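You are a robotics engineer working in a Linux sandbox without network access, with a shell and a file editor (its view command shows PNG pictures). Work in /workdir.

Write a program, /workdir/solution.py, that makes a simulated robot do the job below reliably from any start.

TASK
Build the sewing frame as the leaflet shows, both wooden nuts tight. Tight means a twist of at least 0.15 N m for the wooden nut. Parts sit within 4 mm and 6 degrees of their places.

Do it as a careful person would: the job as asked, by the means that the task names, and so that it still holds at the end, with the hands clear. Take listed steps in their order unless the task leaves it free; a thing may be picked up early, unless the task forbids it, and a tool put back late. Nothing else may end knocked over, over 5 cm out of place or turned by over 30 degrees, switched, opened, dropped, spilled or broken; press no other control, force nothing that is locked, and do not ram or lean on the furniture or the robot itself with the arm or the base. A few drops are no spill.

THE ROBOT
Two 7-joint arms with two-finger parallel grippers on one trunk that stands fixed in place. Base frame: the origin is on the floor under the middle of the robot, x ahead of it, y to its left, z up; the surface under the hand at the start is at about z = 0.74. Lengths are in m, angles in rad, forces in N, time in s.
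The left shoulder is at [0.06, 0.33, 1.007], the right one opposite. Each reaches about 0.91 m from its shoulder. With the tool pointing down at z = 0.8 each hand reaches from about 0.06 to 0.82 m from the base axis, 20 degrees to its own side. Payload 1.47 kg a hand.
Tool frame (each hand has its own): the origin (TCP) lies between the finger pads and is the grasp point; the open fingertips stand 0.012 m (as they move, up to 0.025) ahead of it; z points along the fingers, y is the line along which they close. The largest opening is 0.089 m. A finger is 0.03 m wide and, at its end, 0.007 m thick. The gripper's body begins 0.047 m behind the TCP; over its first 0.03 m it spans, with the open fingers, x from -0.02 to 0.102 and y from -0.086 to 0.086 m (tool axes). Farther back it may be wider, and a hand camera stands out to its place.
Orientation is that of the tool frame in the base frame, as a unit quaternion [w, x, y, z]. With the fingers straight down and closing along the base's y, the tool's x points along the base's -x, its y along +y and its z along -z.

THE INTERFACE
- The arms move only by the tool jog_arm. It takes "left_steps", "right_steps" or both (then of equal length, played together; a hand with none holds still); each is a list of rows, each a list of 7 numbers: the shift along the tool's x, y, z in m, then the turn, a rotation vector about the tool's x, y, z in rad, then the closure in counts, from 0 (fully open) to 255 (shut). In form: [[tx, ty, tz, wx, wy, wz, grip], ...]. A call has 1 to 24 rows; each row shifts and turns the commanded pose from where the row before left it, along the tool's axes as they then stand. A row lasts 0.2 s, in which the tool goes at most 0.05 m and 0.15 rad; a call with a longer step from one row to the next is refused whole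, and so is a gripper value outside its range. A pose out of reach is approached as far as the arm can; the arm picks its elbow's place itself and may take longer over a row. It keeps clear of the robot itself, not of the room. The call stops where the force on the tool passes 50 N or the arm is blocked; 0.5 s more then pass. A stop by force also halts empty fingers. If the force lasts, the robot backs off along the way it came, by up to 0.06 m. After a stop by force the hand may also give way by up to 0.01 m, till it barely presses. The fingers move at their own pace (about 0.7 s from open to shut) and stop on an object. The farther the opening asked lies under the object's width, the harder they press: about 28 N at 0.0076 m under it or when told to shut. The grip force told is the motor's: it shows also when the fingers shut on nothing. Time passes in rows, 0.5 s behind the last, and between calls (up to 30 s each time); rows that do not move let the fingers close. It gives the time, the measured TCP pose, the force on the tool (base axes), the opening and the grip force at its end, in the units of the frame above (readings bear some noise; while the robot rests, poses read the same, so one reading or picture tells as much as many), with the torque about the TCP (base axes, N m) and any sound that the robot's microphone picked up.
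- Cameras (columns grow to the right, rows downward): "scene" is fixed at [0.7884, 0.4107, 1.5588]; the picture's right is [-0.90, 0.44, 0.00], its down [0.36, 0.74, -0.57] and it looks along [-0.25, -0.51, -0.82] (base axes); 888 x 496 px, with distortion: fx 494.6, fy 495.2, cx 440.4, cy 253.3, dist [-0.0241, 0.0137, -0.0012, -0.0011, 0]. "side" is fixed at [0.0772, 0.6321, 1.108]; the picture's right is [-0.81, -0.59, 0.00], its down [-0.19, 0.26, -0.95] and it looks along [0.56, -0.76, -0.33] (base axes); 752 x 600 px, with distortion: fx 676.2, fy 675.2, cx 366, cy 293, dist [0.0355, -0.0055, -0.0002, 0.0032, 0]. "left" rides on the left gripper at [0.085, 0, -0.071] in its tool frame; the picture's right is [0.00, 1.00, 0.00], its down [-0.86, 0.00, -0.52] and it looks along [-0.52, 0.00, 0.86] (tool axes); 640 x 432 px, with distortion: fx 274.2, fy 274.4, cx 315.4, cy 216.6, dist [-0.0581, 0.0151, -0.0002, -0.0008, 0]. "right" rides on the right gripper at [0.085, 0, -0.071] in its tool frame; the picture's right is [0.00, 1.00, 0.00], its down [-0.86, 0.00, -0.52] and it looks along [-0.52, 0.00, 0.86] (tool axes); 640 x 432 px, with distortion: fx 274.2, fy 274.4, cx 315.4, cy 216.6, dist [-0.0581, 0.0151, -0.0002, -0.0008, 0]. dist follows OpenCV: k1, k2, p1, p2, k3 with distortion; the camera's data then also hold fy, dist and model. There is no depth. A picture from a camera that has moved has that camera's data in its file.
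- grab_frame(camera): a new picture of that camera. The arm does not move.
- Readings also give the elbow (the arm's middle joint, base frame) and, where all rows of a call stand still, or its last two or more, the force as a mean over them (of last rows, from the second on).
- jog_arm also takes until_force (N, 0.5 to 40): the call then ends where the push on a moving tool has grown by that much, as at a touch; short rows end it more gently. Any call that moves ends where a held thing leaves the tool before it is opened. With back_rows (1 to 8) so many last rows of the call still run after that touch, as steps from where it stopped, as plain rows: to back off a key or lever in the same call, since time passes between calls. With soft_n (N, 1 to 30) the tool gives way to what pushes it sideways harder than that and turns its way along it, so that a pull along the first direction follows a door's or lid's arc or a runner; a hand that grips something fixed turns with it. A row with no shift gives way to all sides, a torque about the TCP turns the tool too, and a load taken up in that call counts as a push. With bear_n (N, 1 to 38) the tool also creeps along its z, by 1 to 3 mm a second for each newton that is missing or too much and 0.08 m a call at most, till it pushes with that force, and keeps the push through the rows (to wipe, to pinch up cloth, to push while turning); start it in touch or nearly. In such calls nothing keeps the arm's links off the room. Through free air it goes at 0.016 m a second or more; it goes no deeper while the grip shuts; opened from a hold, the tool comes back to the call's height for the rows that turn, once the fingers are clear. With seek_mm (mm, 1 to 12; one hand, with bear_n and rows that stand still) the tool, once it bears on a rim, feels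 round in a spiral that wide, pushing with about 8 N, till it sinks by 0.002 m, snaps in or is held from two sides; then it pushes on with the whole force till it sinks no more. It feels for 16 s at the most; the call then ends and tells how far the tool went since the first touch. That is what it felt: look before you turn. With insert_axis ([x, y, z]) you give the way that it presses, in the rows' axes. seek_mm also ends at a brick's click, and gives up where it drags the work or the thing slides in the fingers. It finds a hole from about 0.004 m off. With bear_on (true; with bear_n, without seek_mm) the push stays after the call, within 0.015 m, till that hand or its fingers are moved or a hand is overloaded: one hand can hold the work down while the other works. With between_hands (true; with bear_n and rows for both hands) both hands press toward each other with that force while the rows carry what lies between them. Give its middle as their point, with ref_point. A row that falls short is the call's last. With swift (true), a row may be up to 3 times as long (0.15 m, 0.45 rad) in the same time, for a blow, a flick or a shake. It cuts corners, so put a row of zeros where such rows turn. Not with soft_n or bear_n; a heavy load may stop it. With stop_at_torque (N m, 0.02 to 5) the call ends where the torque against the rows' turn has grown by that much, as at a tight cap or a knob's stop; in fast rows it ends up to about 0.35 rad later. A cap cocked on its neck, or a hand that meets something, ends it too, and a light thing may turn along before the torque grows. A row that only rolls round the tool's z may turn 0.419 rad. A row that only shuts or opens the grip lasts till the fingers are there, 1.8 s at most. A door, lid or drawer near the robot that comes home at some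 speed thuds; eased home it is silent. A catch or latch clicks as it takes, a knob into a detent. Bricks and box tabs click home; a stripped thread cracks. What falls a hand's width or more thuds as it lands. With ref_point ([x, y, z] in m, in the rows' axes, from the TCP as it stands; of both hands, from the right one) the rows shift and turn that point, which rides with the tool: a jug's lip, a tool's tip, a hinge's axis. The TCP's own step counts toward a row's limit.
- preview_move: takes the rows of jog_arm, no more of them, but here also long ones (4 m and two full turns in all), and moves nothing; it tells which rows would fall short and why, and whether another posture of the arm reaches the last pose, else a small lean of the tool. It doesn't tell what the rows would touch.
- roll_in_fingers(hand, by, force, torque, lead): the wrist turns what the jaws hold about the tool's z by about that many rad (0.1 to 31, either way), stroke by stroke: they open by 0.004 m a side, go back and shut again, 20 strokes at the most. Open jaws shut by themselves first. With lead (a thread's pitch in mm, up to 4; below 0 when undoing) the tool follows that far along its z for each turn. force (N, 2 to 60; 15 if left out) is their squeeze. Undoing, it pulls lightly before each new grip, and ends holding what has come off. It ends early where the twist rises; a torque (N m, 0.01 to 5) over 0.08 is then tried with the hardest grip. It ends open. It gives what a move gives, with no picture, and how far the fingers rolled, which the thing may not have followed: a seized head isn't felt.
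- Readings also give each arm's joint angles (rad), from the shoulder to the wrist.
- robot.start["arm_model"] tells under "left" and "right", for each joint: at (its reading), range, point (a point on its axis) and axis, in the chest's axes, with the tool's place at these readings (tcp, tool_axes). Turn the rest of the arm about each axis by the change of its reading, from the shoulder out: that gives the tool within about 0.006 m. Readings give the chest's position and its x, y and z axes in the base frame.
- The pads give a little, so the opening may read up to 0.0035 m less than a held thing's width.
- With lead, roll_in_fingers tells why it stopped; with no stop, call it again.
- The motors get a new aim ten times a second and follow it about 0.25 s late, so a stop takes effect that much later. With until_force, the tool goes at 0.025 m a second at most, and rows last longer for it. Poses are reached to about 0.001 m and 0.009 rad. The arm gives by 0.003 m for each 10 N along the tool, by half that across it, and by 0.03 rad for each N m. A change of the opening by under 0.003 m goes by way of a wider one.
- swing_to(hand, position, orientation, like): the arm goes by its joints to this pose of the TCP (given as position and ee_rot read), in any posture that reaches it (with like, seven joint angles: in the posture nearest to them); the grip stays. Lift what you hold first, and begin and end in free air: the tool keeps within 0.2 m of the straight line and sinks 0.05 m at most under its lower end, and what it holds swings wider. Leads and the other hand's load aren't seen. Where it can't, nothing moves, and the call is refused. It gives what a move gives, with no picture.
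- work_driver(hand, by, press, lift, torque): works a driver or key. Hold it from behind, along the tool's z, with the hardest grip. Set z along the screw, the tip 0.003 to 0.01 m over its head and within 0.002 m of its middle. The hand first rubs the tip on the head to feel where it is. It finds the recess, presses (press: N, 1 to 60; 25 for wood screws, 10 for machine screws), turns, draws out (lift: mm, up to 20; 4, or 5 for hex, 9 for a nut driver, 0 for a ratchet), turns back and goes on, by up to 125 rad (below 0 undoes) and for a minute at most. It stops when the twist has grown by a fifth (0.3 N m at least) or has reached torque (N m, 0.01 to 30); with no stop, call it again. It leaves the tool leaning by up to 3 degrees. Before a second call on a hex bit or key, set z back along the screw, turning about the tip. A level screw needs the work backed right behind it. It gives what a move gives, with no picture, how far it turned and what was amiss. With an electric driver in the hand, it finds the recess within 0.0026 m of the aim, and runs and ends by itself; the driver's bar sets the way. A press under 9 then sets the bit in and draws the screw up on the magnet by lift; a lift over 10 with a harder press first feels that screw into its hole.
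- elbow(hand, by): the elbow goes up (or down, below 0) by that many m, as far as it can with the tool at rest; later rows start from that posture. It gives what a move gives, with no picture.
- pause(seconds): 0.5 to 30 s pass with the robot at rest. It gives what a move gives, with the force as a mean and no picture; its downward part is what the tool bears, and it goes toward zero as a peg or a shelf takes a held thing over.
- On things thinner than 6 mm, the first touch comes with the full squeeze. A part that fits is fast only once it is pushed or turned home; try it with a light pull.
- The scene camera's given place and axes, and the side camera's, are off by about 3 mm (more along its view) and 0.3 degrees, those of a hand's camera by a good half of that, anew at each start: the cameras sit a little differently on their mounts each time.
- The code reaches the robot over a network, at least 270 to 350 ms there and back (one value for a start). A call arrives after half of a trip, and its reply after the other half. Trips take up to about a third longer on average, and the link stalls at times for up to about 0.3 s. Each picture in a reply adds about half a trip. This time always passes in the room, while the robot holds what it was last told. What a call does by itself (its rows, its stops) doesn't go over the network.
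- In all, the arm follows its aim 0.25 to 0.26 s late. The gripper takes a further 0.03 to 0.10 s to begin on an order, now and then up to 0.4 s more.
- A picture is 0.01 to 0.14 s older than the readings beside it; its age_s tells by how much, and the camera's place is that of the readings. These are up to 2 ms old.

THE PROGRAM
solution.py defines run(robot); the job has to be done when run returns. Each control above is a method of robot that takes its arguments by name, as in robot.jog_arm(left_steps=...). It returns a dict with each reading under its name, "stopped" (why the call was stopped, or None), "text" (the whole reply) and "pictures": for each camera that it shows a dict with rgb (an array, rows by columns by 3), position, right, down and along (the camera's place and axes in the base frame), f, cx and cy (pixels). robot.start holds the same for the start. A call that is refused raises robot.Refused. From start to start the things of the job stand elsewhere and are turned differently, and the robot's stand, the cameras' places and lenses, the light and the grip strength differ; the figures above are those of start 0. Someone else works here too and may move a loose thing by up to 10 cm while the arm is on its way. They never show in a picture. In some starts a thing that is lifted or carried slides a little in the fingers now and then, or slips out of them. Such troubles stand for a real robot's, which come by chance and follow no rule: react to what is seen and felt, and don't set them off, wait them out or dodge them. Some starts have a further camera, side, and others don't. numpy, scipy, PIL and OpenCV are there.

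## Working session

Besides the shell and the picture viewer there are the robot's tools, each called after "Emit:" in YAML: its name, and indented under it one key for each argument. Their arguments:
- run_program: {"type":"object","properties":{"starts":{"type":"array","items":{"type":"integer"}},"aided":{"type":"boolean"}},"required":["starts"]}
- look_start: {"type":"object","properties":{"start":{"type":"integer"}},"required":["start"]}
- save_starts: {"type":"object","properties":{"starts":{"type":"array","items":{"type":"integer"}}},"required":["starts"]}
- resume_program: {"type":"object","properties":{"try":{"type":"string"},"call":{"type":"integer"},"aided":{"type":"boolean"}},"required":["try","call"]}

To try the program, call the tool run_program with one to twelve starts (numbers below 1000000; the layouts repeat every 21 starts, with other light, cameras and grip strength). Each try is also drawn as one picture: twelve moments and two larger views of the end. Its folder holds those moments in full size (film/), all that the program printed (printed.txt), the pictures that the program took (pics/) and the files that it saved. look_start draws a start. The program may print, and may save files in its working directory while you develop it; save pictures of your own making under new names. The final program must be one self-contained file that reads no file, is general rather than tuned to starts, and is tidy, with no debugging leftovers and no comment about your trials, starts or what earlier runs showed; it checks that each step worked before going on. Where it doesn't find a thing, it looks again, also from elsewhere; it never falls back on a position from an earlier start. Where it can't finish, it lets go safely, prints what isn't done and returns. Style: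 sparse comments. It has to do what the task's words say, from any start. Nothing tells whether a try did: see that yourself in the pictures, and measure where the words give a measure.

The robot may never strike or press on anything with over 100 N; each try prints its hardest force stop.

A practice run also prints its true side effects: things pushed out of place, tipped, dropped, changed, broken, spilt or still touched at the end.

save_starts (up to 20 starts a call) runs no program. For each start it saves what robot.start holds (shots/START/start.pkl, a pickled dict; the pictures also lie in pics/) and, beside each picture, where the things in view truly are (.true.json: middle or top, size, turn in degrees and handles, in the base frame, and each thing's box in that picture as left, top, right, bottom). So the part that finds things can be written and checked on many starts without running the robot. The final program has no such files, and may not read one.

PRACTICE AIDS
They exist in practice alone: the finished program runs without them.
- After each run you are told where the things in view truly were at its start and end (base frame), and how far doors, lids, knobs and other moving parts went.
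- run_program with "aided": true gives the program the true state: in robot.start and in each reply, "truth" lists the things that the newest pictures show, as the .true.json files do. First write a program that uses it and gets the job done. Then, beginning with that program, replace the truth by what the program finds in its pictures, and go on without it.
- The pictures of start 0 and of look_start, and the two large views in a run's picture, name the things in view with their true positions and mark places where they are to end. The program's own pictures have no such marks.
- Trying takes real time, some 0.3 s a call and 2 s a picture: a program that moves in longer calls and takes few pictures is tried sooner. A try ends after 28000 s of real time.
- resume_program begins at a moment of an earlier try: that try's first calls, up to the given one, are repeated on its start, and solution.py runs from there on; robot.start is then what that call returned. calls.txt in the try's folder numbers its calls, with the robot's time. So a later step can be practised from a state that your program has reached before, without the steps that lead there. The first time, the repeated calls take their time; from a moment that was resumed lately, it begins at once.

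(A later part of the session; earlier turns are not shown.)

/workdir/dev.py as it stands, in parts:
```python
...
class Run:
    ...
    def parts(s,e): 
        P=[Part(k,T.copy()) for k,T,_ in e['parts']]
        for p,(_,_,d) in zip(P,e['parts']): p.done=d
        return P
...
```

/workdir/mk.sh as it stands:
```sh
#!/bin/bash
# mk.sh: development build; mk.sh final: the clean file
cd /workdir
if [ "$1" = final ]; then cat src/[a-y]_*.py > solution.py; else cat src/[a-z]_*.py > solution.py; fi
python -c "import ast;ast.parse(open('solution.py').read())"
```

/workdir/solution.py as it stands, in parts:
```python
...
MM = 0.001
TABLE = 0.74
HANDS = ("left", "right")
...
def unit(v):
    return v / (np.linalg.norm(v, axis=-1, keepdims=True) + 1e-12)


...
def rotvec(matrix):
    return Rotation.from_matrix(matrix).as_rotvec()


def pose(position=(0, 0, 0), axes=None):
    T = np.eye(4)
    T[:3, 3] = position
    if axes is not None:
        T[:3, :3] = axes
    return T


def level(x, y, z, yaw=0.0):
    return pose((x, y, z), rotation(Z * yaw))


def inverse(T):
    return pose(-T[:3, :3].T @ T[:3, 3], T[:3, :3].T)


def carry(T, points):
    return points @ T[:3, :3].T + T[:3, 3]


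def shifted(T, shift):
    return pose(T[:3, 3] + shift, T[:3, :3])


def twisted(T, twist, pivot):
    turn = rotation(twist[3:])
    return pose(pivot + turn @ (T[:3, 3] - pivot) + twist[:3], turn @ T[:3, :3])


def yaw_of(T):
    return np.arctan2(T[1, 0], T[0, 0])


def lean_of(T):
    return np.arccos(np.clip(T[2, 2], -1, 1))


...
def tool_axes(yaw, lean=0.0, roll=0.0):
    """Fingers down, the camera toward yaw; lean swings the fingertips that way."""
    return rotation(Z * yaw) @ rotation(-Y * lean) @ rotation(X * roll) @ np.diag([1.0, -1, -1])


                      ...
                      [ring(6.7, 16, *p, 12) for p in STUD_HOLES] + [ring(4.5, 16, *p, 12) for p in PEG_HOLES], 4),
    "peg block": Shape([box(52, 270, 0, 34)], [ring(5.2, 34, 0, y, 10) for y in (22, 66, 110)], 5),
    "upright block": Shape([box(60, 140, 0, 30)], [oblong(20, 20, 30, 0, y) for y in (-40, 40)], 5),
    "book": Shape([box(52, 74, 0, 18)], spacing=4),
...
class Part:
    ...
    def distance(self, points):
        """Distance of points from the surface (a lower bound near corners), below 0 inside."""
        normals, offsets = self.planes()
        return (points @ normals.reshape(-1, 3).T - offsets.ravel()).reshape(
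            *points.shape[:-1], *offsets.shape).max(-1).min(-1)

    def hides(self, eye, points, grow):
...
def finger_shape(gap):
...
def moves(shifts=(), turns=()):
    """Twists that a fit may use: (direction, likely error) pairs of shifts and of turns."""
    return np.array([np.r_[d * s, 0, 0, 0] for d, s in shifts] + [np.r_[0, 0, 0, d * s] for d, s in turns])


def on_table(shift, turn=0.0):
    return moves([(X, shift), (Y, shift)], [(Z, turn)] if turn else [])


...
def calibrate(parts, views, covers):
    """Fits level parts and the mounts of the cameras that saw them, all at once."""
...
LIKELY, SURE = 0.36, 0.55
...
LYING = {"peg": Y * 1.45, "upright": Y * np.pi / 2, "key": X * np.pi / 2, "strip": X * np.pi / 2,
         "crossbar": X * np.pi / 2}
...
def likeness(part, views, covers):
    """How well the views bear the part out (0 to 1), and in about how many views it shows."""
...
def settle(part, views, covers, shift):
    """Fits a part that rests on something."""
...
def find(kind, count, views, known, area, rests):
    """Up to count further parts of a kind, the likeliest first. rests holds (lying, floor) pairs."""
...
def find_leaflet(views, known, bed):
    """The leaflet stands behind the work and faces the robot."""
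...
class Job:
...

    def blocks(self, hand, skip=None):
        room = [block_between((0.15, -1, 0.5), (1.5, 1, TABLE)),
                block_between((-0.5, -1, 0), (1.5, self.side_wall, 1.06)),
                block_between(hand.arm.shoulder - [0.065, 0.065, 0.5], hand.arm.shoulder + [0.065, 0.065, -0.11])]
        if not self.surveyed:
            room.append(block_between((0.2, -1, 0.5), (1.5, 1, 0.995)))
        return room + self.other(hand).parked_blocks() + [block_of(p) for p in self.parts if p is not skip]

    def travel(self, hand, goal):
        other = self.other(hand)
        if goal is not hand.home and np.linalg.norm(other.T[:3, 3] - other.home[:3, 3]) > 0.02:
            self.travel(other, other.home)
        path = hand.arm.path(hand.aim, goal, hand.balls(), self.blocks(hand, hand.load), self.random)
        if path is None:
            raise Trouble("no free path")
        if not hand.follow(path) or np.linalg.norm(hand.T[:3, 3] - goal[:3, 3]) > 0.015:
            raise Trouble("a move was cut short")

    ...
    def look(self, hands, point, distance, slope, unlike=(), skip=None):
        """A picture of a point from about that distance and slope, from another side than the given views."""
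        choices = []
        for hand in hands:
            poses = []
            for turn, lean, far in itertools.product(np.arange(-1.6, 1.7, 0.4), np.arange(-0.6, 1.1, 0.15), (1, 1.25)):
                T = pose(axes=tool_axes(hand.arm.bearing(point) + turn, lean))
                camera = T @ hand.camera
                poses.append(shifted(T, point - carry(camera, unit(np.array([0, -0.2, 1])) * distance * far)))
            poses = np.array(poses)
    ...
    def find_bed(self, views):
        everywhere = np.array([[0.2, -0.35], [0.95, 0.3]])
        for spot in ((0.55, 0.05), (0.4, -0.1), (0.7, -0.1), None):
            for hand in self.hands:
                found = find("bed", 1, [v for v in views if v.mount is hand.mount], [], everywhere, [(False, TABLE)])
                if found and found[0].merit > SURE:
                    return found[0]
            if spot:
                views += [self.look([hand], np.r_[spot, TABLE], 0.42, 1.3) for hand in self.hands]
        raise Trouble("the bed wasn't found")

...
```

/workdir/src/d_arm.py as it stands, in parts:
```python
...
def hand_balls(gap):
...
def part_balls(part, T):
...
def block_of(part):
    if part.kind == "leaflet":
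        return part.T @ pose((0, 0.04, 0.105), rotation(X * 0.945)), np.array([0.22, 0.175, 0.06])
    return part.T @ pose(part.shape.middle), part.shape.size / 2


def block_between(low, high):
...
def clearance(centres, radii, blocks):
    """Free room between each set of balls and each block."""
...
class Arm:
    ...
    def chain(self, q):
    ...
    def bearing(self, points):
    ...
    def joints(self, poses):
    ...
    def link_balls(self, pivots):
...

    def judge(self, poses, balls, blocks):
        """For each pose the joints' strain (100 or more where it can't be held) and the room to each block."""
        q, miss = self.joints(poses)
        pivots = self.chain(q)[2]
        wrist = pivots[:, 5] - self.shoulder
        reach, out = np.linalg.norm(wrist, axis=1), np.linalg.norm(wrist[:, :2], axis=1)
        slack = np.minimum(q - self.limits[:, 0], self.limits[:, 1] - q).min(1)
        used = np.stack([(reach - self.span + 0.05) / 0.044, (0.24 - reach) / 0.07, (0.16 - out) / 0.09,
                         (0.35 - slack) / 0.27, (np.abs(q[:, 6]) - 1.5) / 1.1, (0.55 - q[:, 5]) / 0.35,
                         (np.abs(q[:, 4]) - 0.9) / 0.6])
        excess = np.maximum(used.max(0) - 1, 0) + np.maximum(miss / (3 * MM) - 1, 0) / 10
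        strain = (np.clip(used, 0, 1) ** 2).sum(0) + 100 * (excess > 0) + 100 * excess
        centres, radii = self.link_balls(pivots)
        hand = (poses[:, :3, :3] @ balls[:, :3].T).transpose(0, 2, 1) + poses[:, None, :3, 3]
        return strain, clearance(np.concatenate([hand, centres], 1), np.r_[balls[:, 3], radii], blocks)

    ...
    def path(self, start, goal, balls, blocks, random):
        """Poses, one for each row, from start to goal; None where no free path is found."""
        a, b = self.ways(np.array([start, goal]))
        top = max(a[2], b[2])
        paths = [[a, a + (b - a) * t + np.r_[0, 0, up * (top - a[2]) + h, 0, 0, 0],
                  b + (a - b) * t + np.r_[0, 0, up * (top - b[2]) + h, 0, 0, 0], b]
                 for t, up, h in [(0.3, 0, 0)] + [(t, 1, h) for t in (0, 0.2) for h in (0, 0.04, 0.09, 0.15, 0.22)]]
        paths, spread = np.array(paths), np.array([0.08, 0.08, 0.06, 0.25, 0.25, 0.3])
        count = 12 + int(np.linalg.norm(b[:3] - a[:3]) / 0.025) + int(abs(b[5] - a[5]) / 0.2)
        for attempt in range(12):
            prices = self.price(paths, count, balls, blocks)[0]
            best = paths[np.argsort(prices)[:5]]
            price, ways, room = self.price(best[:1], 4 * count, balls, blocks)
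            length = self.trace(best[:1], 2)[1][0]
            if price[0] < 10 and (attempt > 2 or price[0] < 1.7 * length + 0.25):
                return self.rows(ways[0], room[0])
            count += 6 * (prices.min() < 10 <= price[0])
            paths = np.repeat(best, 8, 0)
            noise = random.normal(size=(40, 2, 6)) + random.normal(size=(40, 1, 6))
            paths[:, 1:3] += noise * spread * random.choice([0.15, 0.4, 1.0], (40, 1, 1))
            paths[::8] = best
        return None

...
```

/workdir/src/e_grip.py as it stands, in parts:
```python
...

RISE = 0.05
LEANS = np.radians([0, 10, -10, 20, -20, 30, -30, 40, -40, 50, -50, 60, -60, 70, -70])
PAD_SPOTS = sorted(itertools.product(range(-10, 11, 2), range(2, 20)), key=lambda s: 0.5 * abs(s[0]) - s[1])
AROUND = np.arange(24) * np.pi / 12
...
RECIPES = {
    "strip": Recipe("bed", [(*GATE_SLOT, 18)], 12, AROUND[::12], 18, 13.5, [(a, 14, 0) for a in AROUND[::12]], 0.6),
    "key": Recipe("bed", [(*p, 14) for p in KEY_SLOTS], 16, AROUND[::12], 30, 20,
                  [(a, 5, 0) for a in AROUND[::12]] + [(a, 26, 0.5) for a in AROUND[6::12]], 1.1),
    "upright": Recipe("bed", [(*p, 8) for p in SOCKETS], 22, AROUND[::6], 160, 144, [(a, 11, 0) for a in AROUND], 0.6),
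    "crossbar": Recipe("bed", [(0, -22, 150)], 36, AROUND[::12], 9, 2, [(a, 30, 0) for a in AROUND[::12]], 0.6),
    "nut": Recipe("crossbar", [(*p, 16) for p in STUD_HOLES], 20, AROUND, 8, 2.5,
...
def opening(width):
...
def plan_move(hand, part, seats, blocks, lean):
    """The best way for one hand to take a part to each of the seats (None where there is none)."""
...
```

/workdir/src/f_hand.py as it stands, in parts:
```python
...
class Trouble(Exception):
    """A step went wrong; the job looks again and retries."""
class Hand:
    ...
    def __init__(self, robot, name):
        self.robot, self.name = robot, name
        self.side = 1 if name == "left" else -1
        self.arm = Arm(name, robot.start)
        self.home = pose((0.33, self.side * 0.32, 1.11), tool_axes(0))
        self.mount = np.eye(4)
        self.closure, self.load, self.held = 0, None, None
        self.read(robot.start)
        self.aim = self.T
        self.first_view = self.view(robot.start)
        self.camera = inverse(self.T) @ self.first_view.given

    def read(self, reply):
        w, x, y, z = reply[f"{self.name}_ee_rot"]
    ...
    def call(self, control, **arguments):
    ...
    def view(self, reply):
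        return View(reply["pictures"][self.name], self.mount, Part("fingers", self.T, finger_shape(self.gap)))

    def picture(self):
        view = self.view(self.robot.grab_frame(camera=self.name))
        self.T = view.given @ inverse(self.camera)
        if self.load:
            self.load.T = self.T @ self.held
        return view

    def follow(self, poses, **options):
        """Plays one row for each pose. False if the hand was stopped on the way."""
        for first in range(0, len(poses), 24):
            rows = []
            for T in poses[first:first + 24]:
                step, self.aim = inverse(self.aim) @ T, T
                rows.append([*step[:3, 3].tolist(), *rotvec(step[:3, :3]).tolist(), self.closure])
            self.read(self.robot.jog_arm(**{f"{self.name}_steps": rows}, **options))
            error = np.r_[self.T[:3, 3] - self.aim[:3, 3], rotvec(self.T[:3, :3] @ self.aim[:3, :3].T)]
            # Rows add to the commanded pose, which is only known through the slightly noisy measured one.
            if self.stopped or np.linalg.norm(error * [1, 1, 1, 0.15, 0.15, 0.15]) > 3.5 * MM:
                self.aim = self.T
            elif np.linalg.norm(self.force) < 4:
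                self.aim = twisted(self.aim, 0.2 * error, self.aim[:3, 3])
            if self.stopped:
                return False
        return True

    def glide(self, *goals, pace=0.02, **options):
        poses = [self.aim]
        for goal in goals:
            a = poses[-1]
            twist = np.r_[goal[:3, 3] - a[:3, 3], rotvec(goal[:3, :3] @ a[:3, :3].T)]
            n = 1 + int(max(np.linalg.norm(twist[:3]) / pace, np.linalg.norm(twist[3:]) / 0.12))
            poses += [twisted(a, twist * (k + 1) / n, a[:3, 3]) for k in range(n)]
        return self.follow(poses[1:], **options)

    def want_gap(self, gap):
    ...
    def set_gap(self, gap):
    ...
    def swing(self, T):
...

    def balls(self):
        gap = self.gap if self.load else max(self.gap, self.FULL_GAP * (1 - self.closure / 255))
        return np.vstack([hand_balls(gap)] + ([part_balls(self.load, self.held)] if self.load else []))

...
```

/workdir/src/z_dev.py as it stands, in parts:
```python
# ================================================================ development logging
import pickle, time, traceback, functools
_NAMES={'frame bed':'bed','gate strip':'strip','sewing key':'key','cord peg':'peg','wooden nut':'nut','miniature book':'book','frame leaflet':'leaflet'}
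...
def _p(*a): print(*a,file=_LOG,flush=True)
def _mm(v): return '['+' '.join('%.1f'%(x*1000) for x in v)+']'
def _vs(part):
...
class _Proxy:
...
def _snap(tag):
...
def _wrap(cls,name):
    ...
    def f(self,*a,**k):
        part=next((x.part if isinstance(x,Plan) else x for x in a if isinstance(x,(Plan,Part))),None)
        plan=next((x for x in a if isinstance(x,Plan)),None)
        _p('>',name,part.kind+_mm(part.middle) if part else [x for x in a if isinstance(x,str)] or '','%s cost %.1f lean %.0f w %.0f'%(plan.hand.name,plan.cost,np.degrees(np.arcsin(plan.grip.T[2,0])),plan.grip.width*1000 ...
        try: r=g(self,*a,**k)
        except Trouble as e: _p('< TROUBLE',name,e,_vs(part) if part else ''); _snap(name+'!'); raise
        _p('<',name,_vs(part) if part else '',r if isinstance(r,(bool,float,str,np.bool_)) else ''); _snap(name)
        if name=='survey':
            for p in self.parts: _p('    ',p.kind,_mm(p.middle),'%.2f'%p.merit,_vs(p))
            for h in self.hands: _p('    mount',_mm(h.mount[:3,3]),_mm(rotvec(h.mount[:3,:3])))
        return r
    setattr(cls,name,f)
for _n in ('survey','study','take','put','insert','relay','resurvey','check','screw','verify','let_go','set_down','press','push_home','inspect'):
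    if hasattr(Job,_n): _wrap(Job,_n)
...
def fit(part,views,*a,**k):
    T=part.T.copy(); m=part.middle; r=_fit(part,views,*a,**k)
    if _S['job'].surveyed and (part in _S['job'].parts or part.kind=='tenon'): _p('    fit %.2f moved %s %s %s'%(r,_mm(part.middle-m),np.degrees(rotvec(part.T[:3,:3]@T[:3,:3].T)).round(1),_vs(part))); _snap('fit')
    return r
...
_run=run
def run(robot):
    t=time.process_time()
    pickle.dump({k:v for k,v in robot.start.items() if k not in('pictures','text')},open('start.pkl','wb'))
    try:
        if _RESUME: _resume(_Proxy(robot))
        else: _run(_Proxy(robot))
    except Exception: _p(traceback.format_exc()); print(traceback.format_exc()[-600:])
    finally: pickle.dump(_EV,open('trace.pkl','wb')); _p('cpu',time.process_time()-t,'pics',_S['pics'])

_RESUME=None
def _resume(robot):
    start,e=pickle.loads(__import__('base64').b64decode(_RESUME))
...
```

```bash
cd /workdir && python - <<'E'
p='src/f_hand.py'; s=open(p).read()
old=s[s.index('    def follow(self'):s.index('    def glide')]
new='''    def follow(self, poses, **options):
        """Plays one row for each pose. False if the hand was stopped on the way."""
        for first in range(0, len(poses), 24):
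            rows, start = [], self.aim
            for T in poses[first:first + 24]:
                step, self.aim = inverse(self.aim) @ T, T
                rows.append([*step[:3, 3].tolist(), *rotvec(step[:3, :3]).tolist(), self.closure])
            self.read(self.robot.jog_arm(**{f"{self.name}_steps": rows}, **options))
            self.reckon(unit(self.aim[:3, 3] - start[:3, 3]) * ("until_force" in options))
            if self.load and self.gap < self.width - 3 * MM:
                raise Trouble(f"the {self.load.kind} slipped out")
            if self.stopped:
                return False
        return True

    def reckon(self, line):
        """Rows add to the commanded pose, which is only known through the slightly noisy measured one."""
        if self.stopped:
            self.aim = shifted(self.aim, line * (line @ (self.T[:3, 3] - self.aim[:3, 3])))
        error = np.r_[self.T[:3, 3] - self.aim[:3, 3], rotvec(self.T[:3, :3] @ self.aim[:3, :3].T)]
        if np.linalg.norm(error * [1, 1, 1, 0.15, 0.15, 0.15]) > 3.5 * MM + 0.3 * MM * np.linalg.norm(self.force):
            self.aim = self.T
        elif np.linalg.norm(self.force) < 3 and not self.stopped:
            self.aim = twisted(self.aim, 0.2 * error, self.aim[:3, 3])

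'''
s=s.replace(old,new)
old=s[s.index('    def balls(self'):]
new='''    def lower(self, depth, force, pace=0.004):
        """Straight down until the push has grown by that force. True at a touch."""
        return not self.glide(shifted(self.aim, -Z * depth), pace=pace, until_force=force)

    def rise(self, height):
        self.glide(shifted(self.aim, Z * height), pace=0.012)

    def hold(self, part, held):
        self.load, self.held, self.width = part, held, self.gap
        part.T = self.T @ held

    def release(self):
        self.load = None
        self.set_gap(opening(self.gap))

    def fingers(self):
        return Part("fingers", self.T, finger_shape(self.gap))

    def balls(self):
        if not self.load:
            return hand_balls(max(self.gap, self.FULL_GAP * (1 - self.closure / 255)))
        slid = self.held @ level(0, 0, -SLIDE)
        return np.vstack([hand_balls(self.gap), part_balls(self.load, self.held), part_balls(self.load, slid)])

    def blocks(self):
        centres, radii = self.arm.link_balls(self.arm.chain(self.joints[None])[2])
        half = self.gap / 2 + 0.045
        pieces = [block_between((-0.075, -0.06, -0.23), (0.11, 0.06, -0.05)),
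                  block_between((-0.02, -half, -0.07), (0.02, half, 0.026))]
        return ([block_between(c - 0.85 * r, c + 0.85 * r) for c, r in zip(centres[0], radii)]
                + [(self.T @ T, size) for T, size in pieces])
'''
s=s.replace(old,new)
s=s.replace("self.closure, self.load, self.held = 0, None, None","self.closure, self.load, self.held, self.width = 0, None, None, 0")
s=s.replace('''Part("fingers", self.T, finger_shape(self.gap)))

    def picture''','''self.fingers())

    def picture''')
s=s.replace("view = self.view(self.robot.grab_frame(camera=self.name))\n        self.T = view.given @ inverse(self.camera)\n","view = self.view(self.robot.grab_frame(camera=self.name))\n        self.T = view.given @ inverse(self.camera)\n")
open(p,'w').write(s)
p='src/e_grip.py'; s=open(p).read()
s=s.replace("RISE = 0.05\n","RISE = 0.05\nSLIDE = 0.012\n")
open(p,'w').write(s)
E
cat > src/g_job.py <<'E'


# ---------------------------------------------------------------- the bench: moving about and looking

INVENTORY = {"peg block": 1, "upright block": 1, "crossbar": 1, "upright": 2, "strip": 1, "book": 1, "nut": 2,
             "key": 3, "peg": 3}
CONFIRMED = 0.4


class Bench:
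    """Both hands and what is known about the things on the table."""

    def __init__(self, robot):
        self.hands = [Hand(robot, name) for name in HANDS]
        self.parts = []
        self.random = np.random.default_rng(0)
        self.surveyed = False
        self.side_wall = -0.475
        self.ground = None

    def all(self, kind):
        return [part for part in self.parts if part.kind == kind]

    def one(self, kind):
        return self.all(kind)[0]

    def other(self, hand):
        return self.hands[1 - self.hands.index(hand)]

    def covers(self):
        return self.parts + [hand.fingers() for hand in self.hands if hand.load]

    def blocks(self, hand, skip=None, alone=False):
        room = [block_between((0.15, -1, 0.5), (1.5, 1, TABLE)),
                block_between((-0.5, -1, 0), (1.5, self.side_wall, 1.06)),
                block_between(hand.arm.shoulder - [0.065, 0.065, 0.5], hand.arm.shoulder + [0.065, 0.065, -0.11])]
        if not self.surveyed:
            room.append(block_between((0.2, -1, 0.5), (1.5, 1, 0.995)))
        other = self.other(hand)
        room += other.blocks() if other.load and not alone else other.blocks_at_home
        return room + [block_of(p) for p in self.parts if p is not skip]

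    def travel(self, hand, goal):
        other = self.other(hand)
        if goal is not hand.home and not other.load:
            self.park(other)
        blocks = self.blocks(hand, hand.load) + (other.blocks() if goal is hand.home else [])
        path = hand.arm.path(hand.aim, goal, hand.balls(), blocks, self.random)
        if path is None:
            raise Trouble("no free path")
        if not hand.follow(path) or np.linalg.norm(hand.T[:3, 3] - goal[:3, 3]) > 0.015:
            raise Trouble("a move was cut short")

    def park(self, hand):
        if np.linalg.norm(hand.T[:3, 3] - hand.home[:3, 3]) > 0.02:
            self.travel(hand, hand.home)

    def look(self, hands, point, distance, slope, unlike=(), skip=None):
        """A picture of a point from about that distance and slope, from another side than the given views."""
        choices = []
        for hand in hands:
            poses = []
            for turn, lean, far in itertools.product(np.arange(-2, 2.1, 0.4), np.arange(-0.6, 1.1, 0.15), (1, 1.3)):
                T = pose(axes=tool_axes(hand.arm.bearing(point) + turn, lean))
                camera = T @ hand.camera
                poses.append(shifted(T, point - carry(camera, unit(np.array([0, -0.2, 1])) * distance * far)))
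            poses = np.array(poses)
            strain, room = hand.arm.judge(poses, hand.balls(), self.blocks(hand, hand.load))
            eyes = (poses @ hand.camera)[:, :3, 3]
            sight = unit(eyes - point)
            cost = strain + 100 * (room.min(1) < 0.015) + 3 * np.exp(-np.maximum(room.min(1), 0) / 0.02)
            cost += ((np.arcsin(sight[:, 2]) - slope) / 0.25) ** 2 + 3 * np.linalg.norm(eyes - point, axis=1) / distance
            cost += np.linalg.norm(poses[:, :3, 3] - hand.T[:3, 3], axis=1)
            for view in unlike:
                cost += 4 * np.exp(-((sight - unit(view.eye - point)) ** 2).sum(1) / 0.4)
                cost += 1.0 * np.exp(-((poses[:, :3, 1] - view.T[:3, 0]) ** 2).sum(1) / 0.5)
            for cover in self.covers():
                if cover is not skip:
                    cost += 6 * cover.hides(point, eyes, 0.008) * (cover.distance(point) > 0.008)
            choices += [(c, hand, T) for c, T in zip(cost, poses) if c < 100]
        for _, hand, T in sorted(choices, key=lambda choice: choice[0])[:3]:
            try:
                self.travel(hand, T)
            except Trouble:
                continue
            return hand.picture()
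        return None

    def sweep(self, spots, distance, slope):
        """Pictures of spots around the bed, each by the hand on its side."""
        views, middle = [], self.one("bed").middle
        for hand in self.hands:
            for dx, dy in spots:
                point = np.r_[middle[:2] + [dx, hand.side * dy], TABLE]
                views += filter(None, [self.look([hand], point, distance, slope, views[-1:])])
        return views

    def overview(self):
        return self.sweep(((-0.13, 0.15), (0.0, 0.03), (0.14, 0.16)), 0.39, 1.35)

    def find_bed(self, views):
        everywhere = np.array([[0.2, -0.35], [0.95, 0.3]])
        for spot in ((0.55, 0.05), (0.4, -0.1), (0.7, -0.1), None):
            for hand in self.hands:
                found = find("bed", 1, [v for v in views if v.mount is hand.mount], [], everywhere, [(False, TABLE)])
                if found and found[0].merit > SURE:
                    return found[0]
            if spot:
                views += filter(None, [self.look([hand], np.r_[spot, TABLE], 0.42, 1.3) for hand in self.hands])
        raise Trouble("the bed wasn't found")

    def survey(self):
        views = [hand.first_view for hand in self.hands]
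        self.parts = [self.find_bed(views)]
        bed = self.one("bed")
        views += self.overview()
        calibrate([bed], views, self.parts)
        self.parts.append(find_leaflet(views, self.parts, bed))
        for kind in INVENTORY:
            self.gather(kind, views)
            if kind == "crossbar":
                calibrate([p for p in self.parts if p.kind != "leaflet" and lean_of(p.T) < 0.1], views, self.parts)
        self.ground = np.array([p.middle[:2] for p in self.parts if p.kind != "leaflet"])
        self.side_wall = min(self.side_wall, self.ground[:, 1].min() - 0.125)
        self.surveyed = True

    def gather(self, kind, views):
        rests = [(False, TABLE + 0.018)] * (kind == "key") + [(False, TABLE)]
        rests += [(True, TABLE + h) for h in (0.003, 0.03, 0.016)] * (kind in LYING)
        rests += [(False, TABLE + 0.03)] * (kind in RECIPES)
        missing = INVENTORY[kind] - len(self.all(kind))
        area = self.one("bed").middle[:2] + np.array([[-0.28, -0.39], [0.28, 0.42]])
        if missing > 0:
            self.parts += find(kind, missing, views, self.parts, area, rests)

    def resurvey(self):
        """Checks every loose thing against new pictures and searches for those that are gone."""
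        views = self.overview()
        bed = self.one("bed")
        if not self.track(bed, views, on_table(0.004, 0.02)):
            self.move(bed, self.find_bed(views).T)
        for part in [p for p in self.parts if p.kind in INVENTORY and not p.done]:
            if part.merit < SURE or not self.track(part, views, on_table(0.003, 0.02), widen=(1,)):
                self.parts.remove(part)
        for kind in INVENTORY:
            self.gather(kind, views)
        return views

    def search(self, kind):
        """Looks closer and from other sides until all parts of a kind are known."""
        views = self.resurvey()
        for spots, slope in ((((-0.1, 0.06), (-0.1, 0.24), (0.1, 0.24), (0.12, 0.04)), 1.2),
                             (((0.0, 0.0), (0.0, 0.15), (-0.18, 0.12), (0.18, 0.14)), 0.8)):
            if sum(p.done or p.merit > SURE for p in self.all(kind)) == INVENTORY[kind]:
                break
            views += self.sweep(spots, 0.28, slope)
            self.parts = [p for p in self.parts if p.kind != kind or p.done or p.merit > SURE]
            self.gather(kind, views)

    def move(self, part, T):
        """Sets a part's pose; what is built on the bed goes along with it."""
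        for rider in self.parts:
            if part.kind == "bed" and rider.done:
                rider.T = T @ inverse(part.T) @ rider.T
        part.T = T

    def track(self, part, views, freedom, pivot=None, widen=(1, 3, 6)):
        """Refits a part, ever more widely, till the pictures confirm it. False, and no change, if they don't."""
        for scale in widen:
            trial, covers = Part(part.kind, part.T), [c for c in self.covers() if c is not part]
            if fit(trial, views, covers, freedom * scale, pivot) > CONFIRMED and likeness(trial, views, covers)[0] > LIKELY:
                self.move(part, trial.T)
                return True
        return False

    def turn_tenon(self, upright, views):
        """Finds how an upright is turned about its own axis."""
        covers, trials = [c for c in self.covers() if c is not upright], []
        for turn in np.radians([0, 22.5, -22.5, 45]):
            trial = Part("tenon", upright.T @ level(0, 0, 0, turn))
            x, y, z = trial.T[:3, :3].T
            fit(trial, views, covers, moves([(x, 1.5 * MM), (y, 1.5 * MM)], [(z, 0.22)]))
            trials.append((likeness(trial, views, covers)[0], trial.T))
        best = max(trials, key=lambda trial: trial[0])[1]
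        upright.T = upright.T @ level(0, 0, 0, yaw_of(inverse(upright.T) @ best))

    def study(self, part):
        """Close looks at a part that lies over, or whose turn only shows from the side."""
        lying, views = lean_of(part.T) > 0.5, []
        point = part.middle if lying else carry(part.T, Z * 0.01)
        for slope in (1.2, 0.8, 0.8)[:3 if lying else 0] or (0.75,):
            views += filter(None, [self.look(self.hands, point, 0.2, slope, views, part)])
        settle(part, views, self.parts, 0.008)
        part.merit = likeness(part, views, self.parts)[0]
        if part.merit < LIKELY:
            raise Trouble(f"the {part.kind} isn't where it was")
        if part.kind == "upright":
            self.turn_tenon(part, views)
E
cat > src/h_build.py <<'E'


# ---------------------------------------------------------------- the job

class Job(Bench):
    MAX_TROUBLES = 14

    def __init__(self, robot):
        super().__init__(robot)
        self.robot = robot
        self.filled = {}

    def seats(self, kind):
        """The empty seats for a kind of part, by name."""
        recipe = RECIPES[kind]
        return {(kind, k): self.one(recipe.base).T @ pose(np.array(at) * MM) for k, at in enumerate(recipe.seats)
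                if (kind, k) not in self.filled}

    def plans(self, part, seats, lean, skip=None):
        each = [plan_move(hand, part, seats, self.blocks(hand, skip or part, True), lean) for hand in self.hands]
        return [min(filter(None, pair), key=lambda plan: plan.cost, default=None) for pair in zip(*each)]

    def choose(self, kind):
        loose, seats = [p for p in self.all(kind) if not p.done], self.seats(kind)
        table = [self.plans(part, list(seats.values()), RECIPES[kind].lean) for part in loose]
        costs = np.array([[plan.cost if plan else 15 for plan in row] for row in table])
        rows, columns = optimize.linear_sum_assignment(costs)
        k = costs[rows, columns].argmin()
        return loose[rows[k]], list(seats)[columns[k]]

    def free_spots(self, part):
        """Poses on the bare table, amid the places where things stood, the roomiest first."""
        hull = cv2.convexHull(np.float32(self.ground * 1000))
        low, high = self.ground.min(0), self.ground.max(0)
        points = [p for p in np.mgrid[low[0]:high[0]:0.02, low[1]:high[1]:0.02].reshape(2, -1).T
                  if cv2.pointPolygonTest(hull, (1000 * p).tolist(), True) > 10]
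        spots = [level(*p, TABLE, yaw_of(self.one("bed").T)) for p in points]
        balls = np.array([part_balls(part, T) for T in spots])
        room = clearance(balls[..., :3], balls[0, :, 3], [block_of(p) for p in self.parts if p is not part]).min(1)
        chosen = []
        for k in np.argsort(-room):
            if room[k] > 0.008 and all(np.linalg.norm(spots[k] - T) > 0.06 for T in chosen):
                chosen.append(spots[k])
        return chosen[:10]

    def relay(self, part, seat):
        """Stands a part where it can be taken with a better grip."""
        spots, options = self.free_spots(part), []
        for first in filter(None, self.plans(part, spots, np.pi / 2)):
            second = self.plans(Part(part.kind, first.seat), [seat], RECIPES[part.kind].lean, part)[0]
            options.append((first.cost + (second.cost if second else 40), first))
        if not options:
            raise Trouble(f"no hand can take the {part.kind}")
        plan = min(options, key=lambda option: option[0])[1]
        self.take(plan)
        self.set_down(plan.hand, plan.seat)

    def take(self, plan):
        hand, part, grip = plan.hand, plan.part, plan.grip
        hand.want_gap(opening(grip.width))
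        self.travel(hand, shifted(part.T @ grip.T, Z * RISE))
        spins = part.kind in ("peg", "upright") and lean_of(part.T) < 0.5
        if not self.track(part, [hand.picture()], on_table(0.006, 0 if spins else 0.08), widen=(1, 2)):
            part.merit = 0
            raise Trouble(f"the {part.kind} isn't where it was")
        goal = part.T @ grip.T
        hand.glide(shifted(goal, Z * 0.035))
        if hand.lower(0.035, 6, 0.02):
            raise Trouble(f"something is in the way of the {part.kind}")
        hand.set_gap(0)
        if abs(hand.gap - grip.width) > 3 * MM:
            raise Trouble(f"the fingers missed the {part.kind}")
        held = inverse(hand.T) @ part.T
        centre = carry(held, Z * RECIPES[part.kind].pinch * MM)
        turn = np.cross(held[:3, :3] @ grip.T[:3, 1], Y)
        hand.hold(part, twisted(held, np.r_[-centre[1] * Y, turn], centre))
        hand.rise(RISE)

    def sight(self, hand, base, helped):
        """Measures the base, and how the load sits in the fingers. The other hand may lend a side view."""
        part, views = hand.load, [hand.picture()]
        if base and not self.track(base, views, on_table(0.004, 0.02)):
            raise Trouble(f"the {base.kind} isn't where it was")
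        if helped:
            side = self.look([self.other(hand)], carry(part.T, Z * 0.005), 0.22, 0.5, views, part)
            if side and base:
                twin = Part(base.kind, base.T)
                if fit(twin, [side], [c for c in self.covers() if c is not base], on_table(0.003, 0.01)) > CONFIRMED:
                    side.given = base.T @ inverse(twin.T) @ side.given
            views += [side] if side else []
        x, y = hand.T[:3, 0], hand.T[:3, 1]
        pinch = carry(part.T, Z * RECIPES[part.kind].pinch * MM)
        freedom = np.vstack([moves([(Z, SLIDE)], [(y, 0.05)]), moves([(y, 1.5 * MM)])])
        if len(views) > 1:
            freedom = np.vstack([freedom, moves([(unit(np.cross(y, Z)), 1.5 * MM)], [(x, 0.01)])])
        elif part.kind == "upright":
            freedom = freedom[::2]
        seen = self.track(part, views, freedom, pinch, (1, 2.5))
        if part.kind == "upright" and len(views) > 1:
            self.turn_tenon(part, views[1:])
        hand.held = inverse(hand.T) @ part.T
        return seen

    def set_down(self, hand, spot):
        part = hand.load
        self.travel(hand, shifted(spot @ inverse(hand.held), Z * 0.03))
        self.sight(hand, None, part.kind in ("upright", "peg", "key"))
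        hand.glide(shifted(spot @ inverse(hand.held), Z * 0.012))
        hand.lower(0.03, 4, 0.002)
        hand.release()
        part.T = level(*part.T[:2, 3], TABLE, yaw_of(part.T))
        hand.rise(RISE)

    def put(self, plan):
        hand, part, recipe = plan.hand, plan.part, RECIPES[plan.part.kind]
        base, depth = self.one(recipe.base), recipe.depth * MM
        place = inverse(base.T) @ plan.seat
        self.travel(hand, shifted(plan.seat @ inverse(hand.held), Z * (depth + 0.026)))
        for attempt in range(6):
            self.sight(hand, base, part.kind == "upright" or attempt > 1)
            place = min((place @ level(0, 0, 0, a) for a in recipe.turns),
                        key=lambda T: abs(yaw_of(inverse(base.T @ T) @ part.T)))
            hand.glide(shifted(base.T @ place @ inverse(hand.held), Z * (depth + 0.005)))
            if self.insert(hand, base, place, attempt):
                break
            hand.rise((base.T @ place)[2, 3] + depth + 0.008 - part.T[2, 3])
        else:
            raise Trouble(f"the {part.kind} won't go in")
        if part.kind == "nut":
            self.screw(hand, base.T @ place)
        hand.release()
        part.T = base.T @ place
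        hand.rise(RISE)
        if not self.inspect(part, [hand.picture()]):
            part.merit = 0
            raise Trouble(f"the {part.kind} isn't in its place")
        part.done = True

    def insert(self, hand, base, place, attempt):
        part, depth = hand.load, RECIPES[hand.load.kind].depth * MM

        def proud():
            return part.T[2, 3] - (base.T @ place)[2, 3]

        hand.lower(proud() + 0.008, 4 if part.kind == "nut" else 7)
        if part.kind == "nut":
            return True
        self.sight(hand, base, False)
        if proud() > depth - 3 * MM and attempt % 2:
            hand.follow([hand.aim] * 2, bear_n=10, seek_mm=4, insert_axis=(-hand.aim[2, :3]).tolist())
            hand.aim = hand.T
            self.sight(hand, base, False)
        if proud() > depth - 3 * MM:
            return False
        hand.lower(proud() + 0.008, 12, 0.002)
        return proud() < depth / 2

    def screw(self, hand, seat):
        hand.picture()
        hand.load = None
        for _ in range(5):
            hand.call("roll_in_fingers", by=12.5, torque=0.25, lead=2.0)
            hand.picture()

    def inspect(self, part, views):
        """Whether a part sits at its believed pose, at the right height."""
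        trial, covers = Part(part.kind, part.T), [c for c in self.covers() if c is not part]
        fit(trial, views, covers, moves([(Z, 0.006), (views[0].T[:3, 0], 1.5 * MM)]))
        return likeness(trial, views, covers)[0] > LIKELY and trial.T[2, 3] - part.T[2, 3] < 3.5 * MM

    def fit_next(self, kind):
        if all(part.done for part in self.all(kind)):
            self.search(kind)
            if all(part.done for part in self.all(kind)):
                raise Trouble(f"a {kind} wasn't found")
        part, name = self.choose(kind)
        if kind == "upright" or lean_of(part.T) > 0.5:
            self.study(part)
        seat = self.seats(kind)[name]
        plan = self.plans(part, [seat], RECIPES[kind].lean)[0]
        if plan is None:
            self.relay(part, seat)
            return
        self.take(plan)
        self.put(plan)
        self.filled[name] = part

    def let_go(self, hand):
        """Frees a hand after trouble and lifts it clear."""
        part = hand.load
        if part and hand.gap > hand.width - 3 * MM:
            for spot in self.free_spots(part)[:4]:
                try:
                    return self.set_down(hand, spot)
                except Trouble:
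                    if hand.gap < hand.width - 3 * MM:
                        break
            else:
                hand.lower(0.25, 4, 0.01)
        if part:
            self.parts.remove(part)
        if hand.closure == 255:
            hand.release()
        if hand.T[2, 3] < 1.0:
            hand.rise(RISE)

    def build(self):
        for hand in self.hands:
            hand.swing(shifted(hand.home, Z * 0.015))
        self.survey()
        for troubles in range(self.MAX_TROUBLES):
            try:
                if troubles:
                    self.resurvey()
                for kind in RECIPES:
                    while self.seats(kind):
                        self.fit_next(kind)
                break
            except Trouble as trouble:
                print(f"Retrying: {trouble}.")
                for hand in sorted(self.hands, key=lambda hand: hand.load is not None):
                    self.let_go(hand)
        for hand in self.hands:
            self.park(hand)


def run(robot):
    Job(robot).build()
E
python - <<'E'
p='/workdir/src/f_hand.py'; s=open(p).read()
s=s.replace('''        self.camera = inverse(self.T) @ self.first_view.given
''','''        self.camera = inverse(self.T) @ self.first_view.given
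        self.blocks_at_home = self.arm.blocks(self.arm.joints(self.home[None])[0][0], self.home, self.FULL_GAP)
''')
old=s[s.index('    def blocks(self'):]
s=s.replace(old,'''    def blocks(self):
        return self.arm.blocks(self.joints, self.T, self.gap)
''')
open(p,'w').write(s)
p='/workdir/src/d_arm.py'; s=open(p).read()
s=s.replace('''    def judge(self''','''    def blocks(self, q, T, gap):
        """The arm and its hand as obstacles for the other arm."""
        centres, radii = self.link_balls(self.chain(q[None])[2])
        pieces = [block_between((-0.075, -0.06, -0.23), (0.11, 0.06, -0.05)),
                  block_between((-0.02, -gap / 2 - 0.045, -0.07), (0.02, gap / 2 + 0.045, 0.026))]
        return ([block_between(c - 0.85 * r, c + 0.85 * r) for c, r in zip(centres[0], radii)]
                + [(T @ piece, half) for piece, half in pieces])

    def judge(self''')
open(p,'w').write(s)
p='/workdir/src/z_dev.py'; s=open(p).read()
s=s.replace("('survey','study','take','put','insert','relay','resurvey','check','screw','verify','let_go','set_down','press','push_home','inspect')","('survey','study','take','put','insert','relay','resurvey','search','screw','verify','let_go','set_down','inspect')")
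s=s.replace("if name=='survey':","if name in('survey','resurvey','search'):")
s=s.replace("for p in self.parts: _p('    ',p.kind,_mm(p.middle),'%.2f'%p.merit,_vs(p))","for p in self.parts: _p('    =',p.kind,_mm(p.middle),'%.2f'%p.merit,'done'*p.done,_vs(p)[len(p.kind):])")
s=s.replace("if _S['job'].surveyed and (part in _S['job'].parts or part.kind=='tenon'): _p('    fit %.2f moved %s %s %s'%(r,_mm(part.middle-m),np.degrees(rotvec(part.T[:3,:3]@T[:3,:3].T)).round(1),_vs(part))); _snap('fit')",
 "if sys._getframe(1).f_code.co_name in('track','inspect','sight') and sys._getframe(2).f_code.co_name!='resurvey': _p('    fit %.2f l%.2f v%d moved %s %s %s'%(r,likeness(part,views,a[0])[0],len(views),_mm(part.middle-m),np.degrees(rotvec(part.T[:3,:3]@T[:3,:3].T)).round(1),_vs(part))); _snap('fit')")
s=s.replace("import pickle, time","import sys, pickle, time")
s=s.replace("part=next((x.part if isinstance(x,Plan) else x for x in a if isinstance(x,(Plan,Part))),None)","part=next((x.part if isinstance(x,Plan) else x.load if isinstance(x,Hand) else x for x in a if isinstance(x,(Plan,Part,Hand))),None)")
s=s[:s.index("\n_RESUME=None")]+"\n"
s=s.replace("""        if _RESUME: _resume(_Proxy(robot))
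        else: _run(_Proxy(robot))
""","""        _run(_Proxy(robot))
""")
open(p,'w').write(s)
E
./mk.sh; cat >> solution.py <<'E'
del RECIPES['strip'], RECIPES['key']
E
```

```text
(no output)
```

Emit:
run_program:
  starts: [16,13]
  aided: true

```text
start 16: the program ran to its end; ended at 685 s after 171 calls; force stops 0; side effects: none; picture: runs/012_start16/film.png
truly, at the start (base frame, m): frame bed middle [0.603, -0.005, 0.755], turned -89.0 degrees; upright middle [0.707, 0.266, 0.828], turned -140.0 degrees; upright middle [0.63, 0.249, 0.828], turned 94.0 degrees; crossbar middle [0.485, -0.04, 0.748], turned -93.0 degrees; gate strip middle [0.417, -0.073, 0.751], turned -88.0 degrees; sewing key middle [0.435, -0.236, 0.777], turned -91.0 degrees; cord peg middle [0.732, -0.061, 0.763], turned 21.0 degrees; sewing key middle [0.479, -0.236, 0.777], turned -91.0 degrees; cord peg middle [0.73, -0.157, 0.763], turned -128.0 degrees; sewing key middle [0.523, -0.237, 0.777], turned -91.0 degrees; cord peg middle [0.725, 0.046, 0.763], turned -175.0 degrees; wooden nut middle [0.433, 0.154, 0.747], turned -9.0 degrees; wooden nut middle [0.501, 0.184, 0.747], turned -137.0 degrees; peg block middle [0.545, -0.237, 0.757], turned -91.0 degrees; upright block middle [0.645, 0.185, 0.755], turned -90.0 degrees; miniature book middle [0.585, 0.315, 0.749], turned -87.0 degrees
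truly, at the end (base frame, m): frame bed middle [0.603, -0.005, 0.755], turned -89.0 degrees; upright middle [0.58, 0.11, 0.836], turned -91.0 degrees; upright middle [0.584, -0.12, 0.836], turned 89.0 degrees; crossbar middle [0.583, -0.005, 0.898], turned -89.0 degrees; gate strip middle [0.417, -0.073, 0.751], turned -88.0 degrees; sewing key middle [0.435, -0.236, 0.777], turned -91.0 degrees; cord peg middle [0.583, -0.005, 0.903], turned 23.0 degrees; sewing key middle [0.479, -0.236, 0.777], turned -91.0 degrees; cord peg middle [0.582, 0.05, 0.903], turned -111.0 degrees; sewing key middle [0.523, -0.237, 0.777], turned -91.0 degrees; cord peg middle [0.584, -0.06, 0.903], turned 140.0 degrees; wooden nut middle [0.585, -0.12, 0.913], turned -30.0 degrees; wooden nut middle [0.582, 0.109, 0.913], turned -164.0 degrees; peg block middle [0.545, -0.237, 0.757], turned -91.0 degrees; brown mailer right front ear middle [0.456, 0.493, 0.741], turned to -0.0 degrees (shut 90.0, open 0.0); brown mailer right inner wall middle [0.535, 0.419, 0.741], turned to -0.0 degrees (shut 90.0, open 0.0)
truly, parts that move: brown mailer right front ear turns from 90 (shut) to 0 (open) degrees: -0 at the start, -0 to -0 on the way, -0 at the end; brown mailer right inner wall turns from 90 (shut) to 0 (open) degrees: -0 at the start, -0 to -0 on the way, -0 at the end; brown mailer right lid wing turns from 90 (shut) to 0 (open) degrees: 0 at the start, 0 to 0 on the way, 0 at the end

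start 13: the program ran to its end; ended at 1042 s after 265 calls; force stops 0; side effects: none; picture: runs/012_start13/film.png
truly, at the start (base frame, m): frame bed middle [0.605, -0.04, 0.755], turned -91.0 degrees; upright middle [0.438, 0.035, 0.828], turned 85.0 degrees; upright middle [0.726, 0.102, 0.828], turned 53.0 degrees; crossbar middle [0.496, -0.055, 0.748], turned -87.0 degrees; gate strip middle [0.43, -0.085, 0.751], turned -104.0 degrees; sewing key middle [0.492, -0.275, 0.777], turned -89.0 degrees; cord peg middle [0.796, -0.31, 0.763], turned -154.0 degrees; sewing key middle [0.536, -0.274, 0.777], turned -89.0 degrees; cord peg middle [0.719, -0.039, 0.763], turned 158.0 degrees; sewing key middle [0.58, -0.273, 0.777], turned -89.0 degrees; cord peg middle [0.718, -0.127, 0.763], turned 42.0 degrees; wooden nut middle [0.445, 0.309, 0.747], turned 97.0 degrees; wooden nut middle [0.485, 0.163, 0.747], turned -105.0 degrees; upright block middle [0.645, 0.185, 0.755], turned -90.0 degrees; miniature book middle [0.585, 0.315, 0.749], turned -87.0 degrees; peg block middle [0.602, -0.272, 0.757], turned -89.0 degrees
truly, at the end (base frame, m): frame bed middle [0.605, -0.04, 0.755], turned -92.0 degrees; upright middle [0.58, -0.154, 0.836], turned 87.0 degrees; upright middle [0.587, 0.075, 0.836], turned 86.0 degrees; crossbar middle [0.583, -0.039, 0.898], turned -91.0 degrees; gate strip middle [0.43, -0.085, 0.751], turned -104.0 degrees; sewing key middle [0.492, -0.275, 0.777], turned -89.0 degrees; cord peg middle [0.584, -0.039, 0.903], turned -157.0 degrees; sewing key middle [0.536, -0.274, 0.777], turned -89.0 degrees; cord peg middle [0.585, 0.016, 0.903], turned -172.0 degrees; sewing key middle [0.58, -0.273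, 0.777], turned -89.0 degrees; cord peg middle [0.582, -0.094, 0.903], turned 43.0 degrees; wooden nut middle [0.587, 0.075, 0.913], turned -77.0 degrees; wooden nut middle [0.58, -0.154, 0.913], turned -123.0 degrees; brown mailer right front ear middle [0.456, 0.493, 0.741], turned to -0.0 degrees (shut 90.0, open 0.0); brown mailer right inner wall middle [0.535, 0.419, 0.741], turned to -0.0 degrees (shut 90.0, open 0.0); endpaper sheet middle [0.01, -0.615, 1.06]
truly, parts that move: brown mailer right front ear turns from 90 (shut) to 0 (open) degrees: -0 at the start, -0 to -0 on the way, -0 at the end; brown mailer right inner wall turns from 90 (shut) to 0 (open) degrees: -0 at the start, -0 to -0 on the way, -0 at the end; brown mailer right wall top turns from 90 (shut) to 0 (open) degrees: -0 at the start, -0 to -0 on the way, -0 at the end; cover of the sketches book turns from 0 (shut) to 178 (open) degrees: -0 at the start, -0 to -0 on the way, -0 at the end
Retrying: the crossbar slipped out.
Retrying: the nut slipped out.
Retrying: the nut isn't in its place.
```

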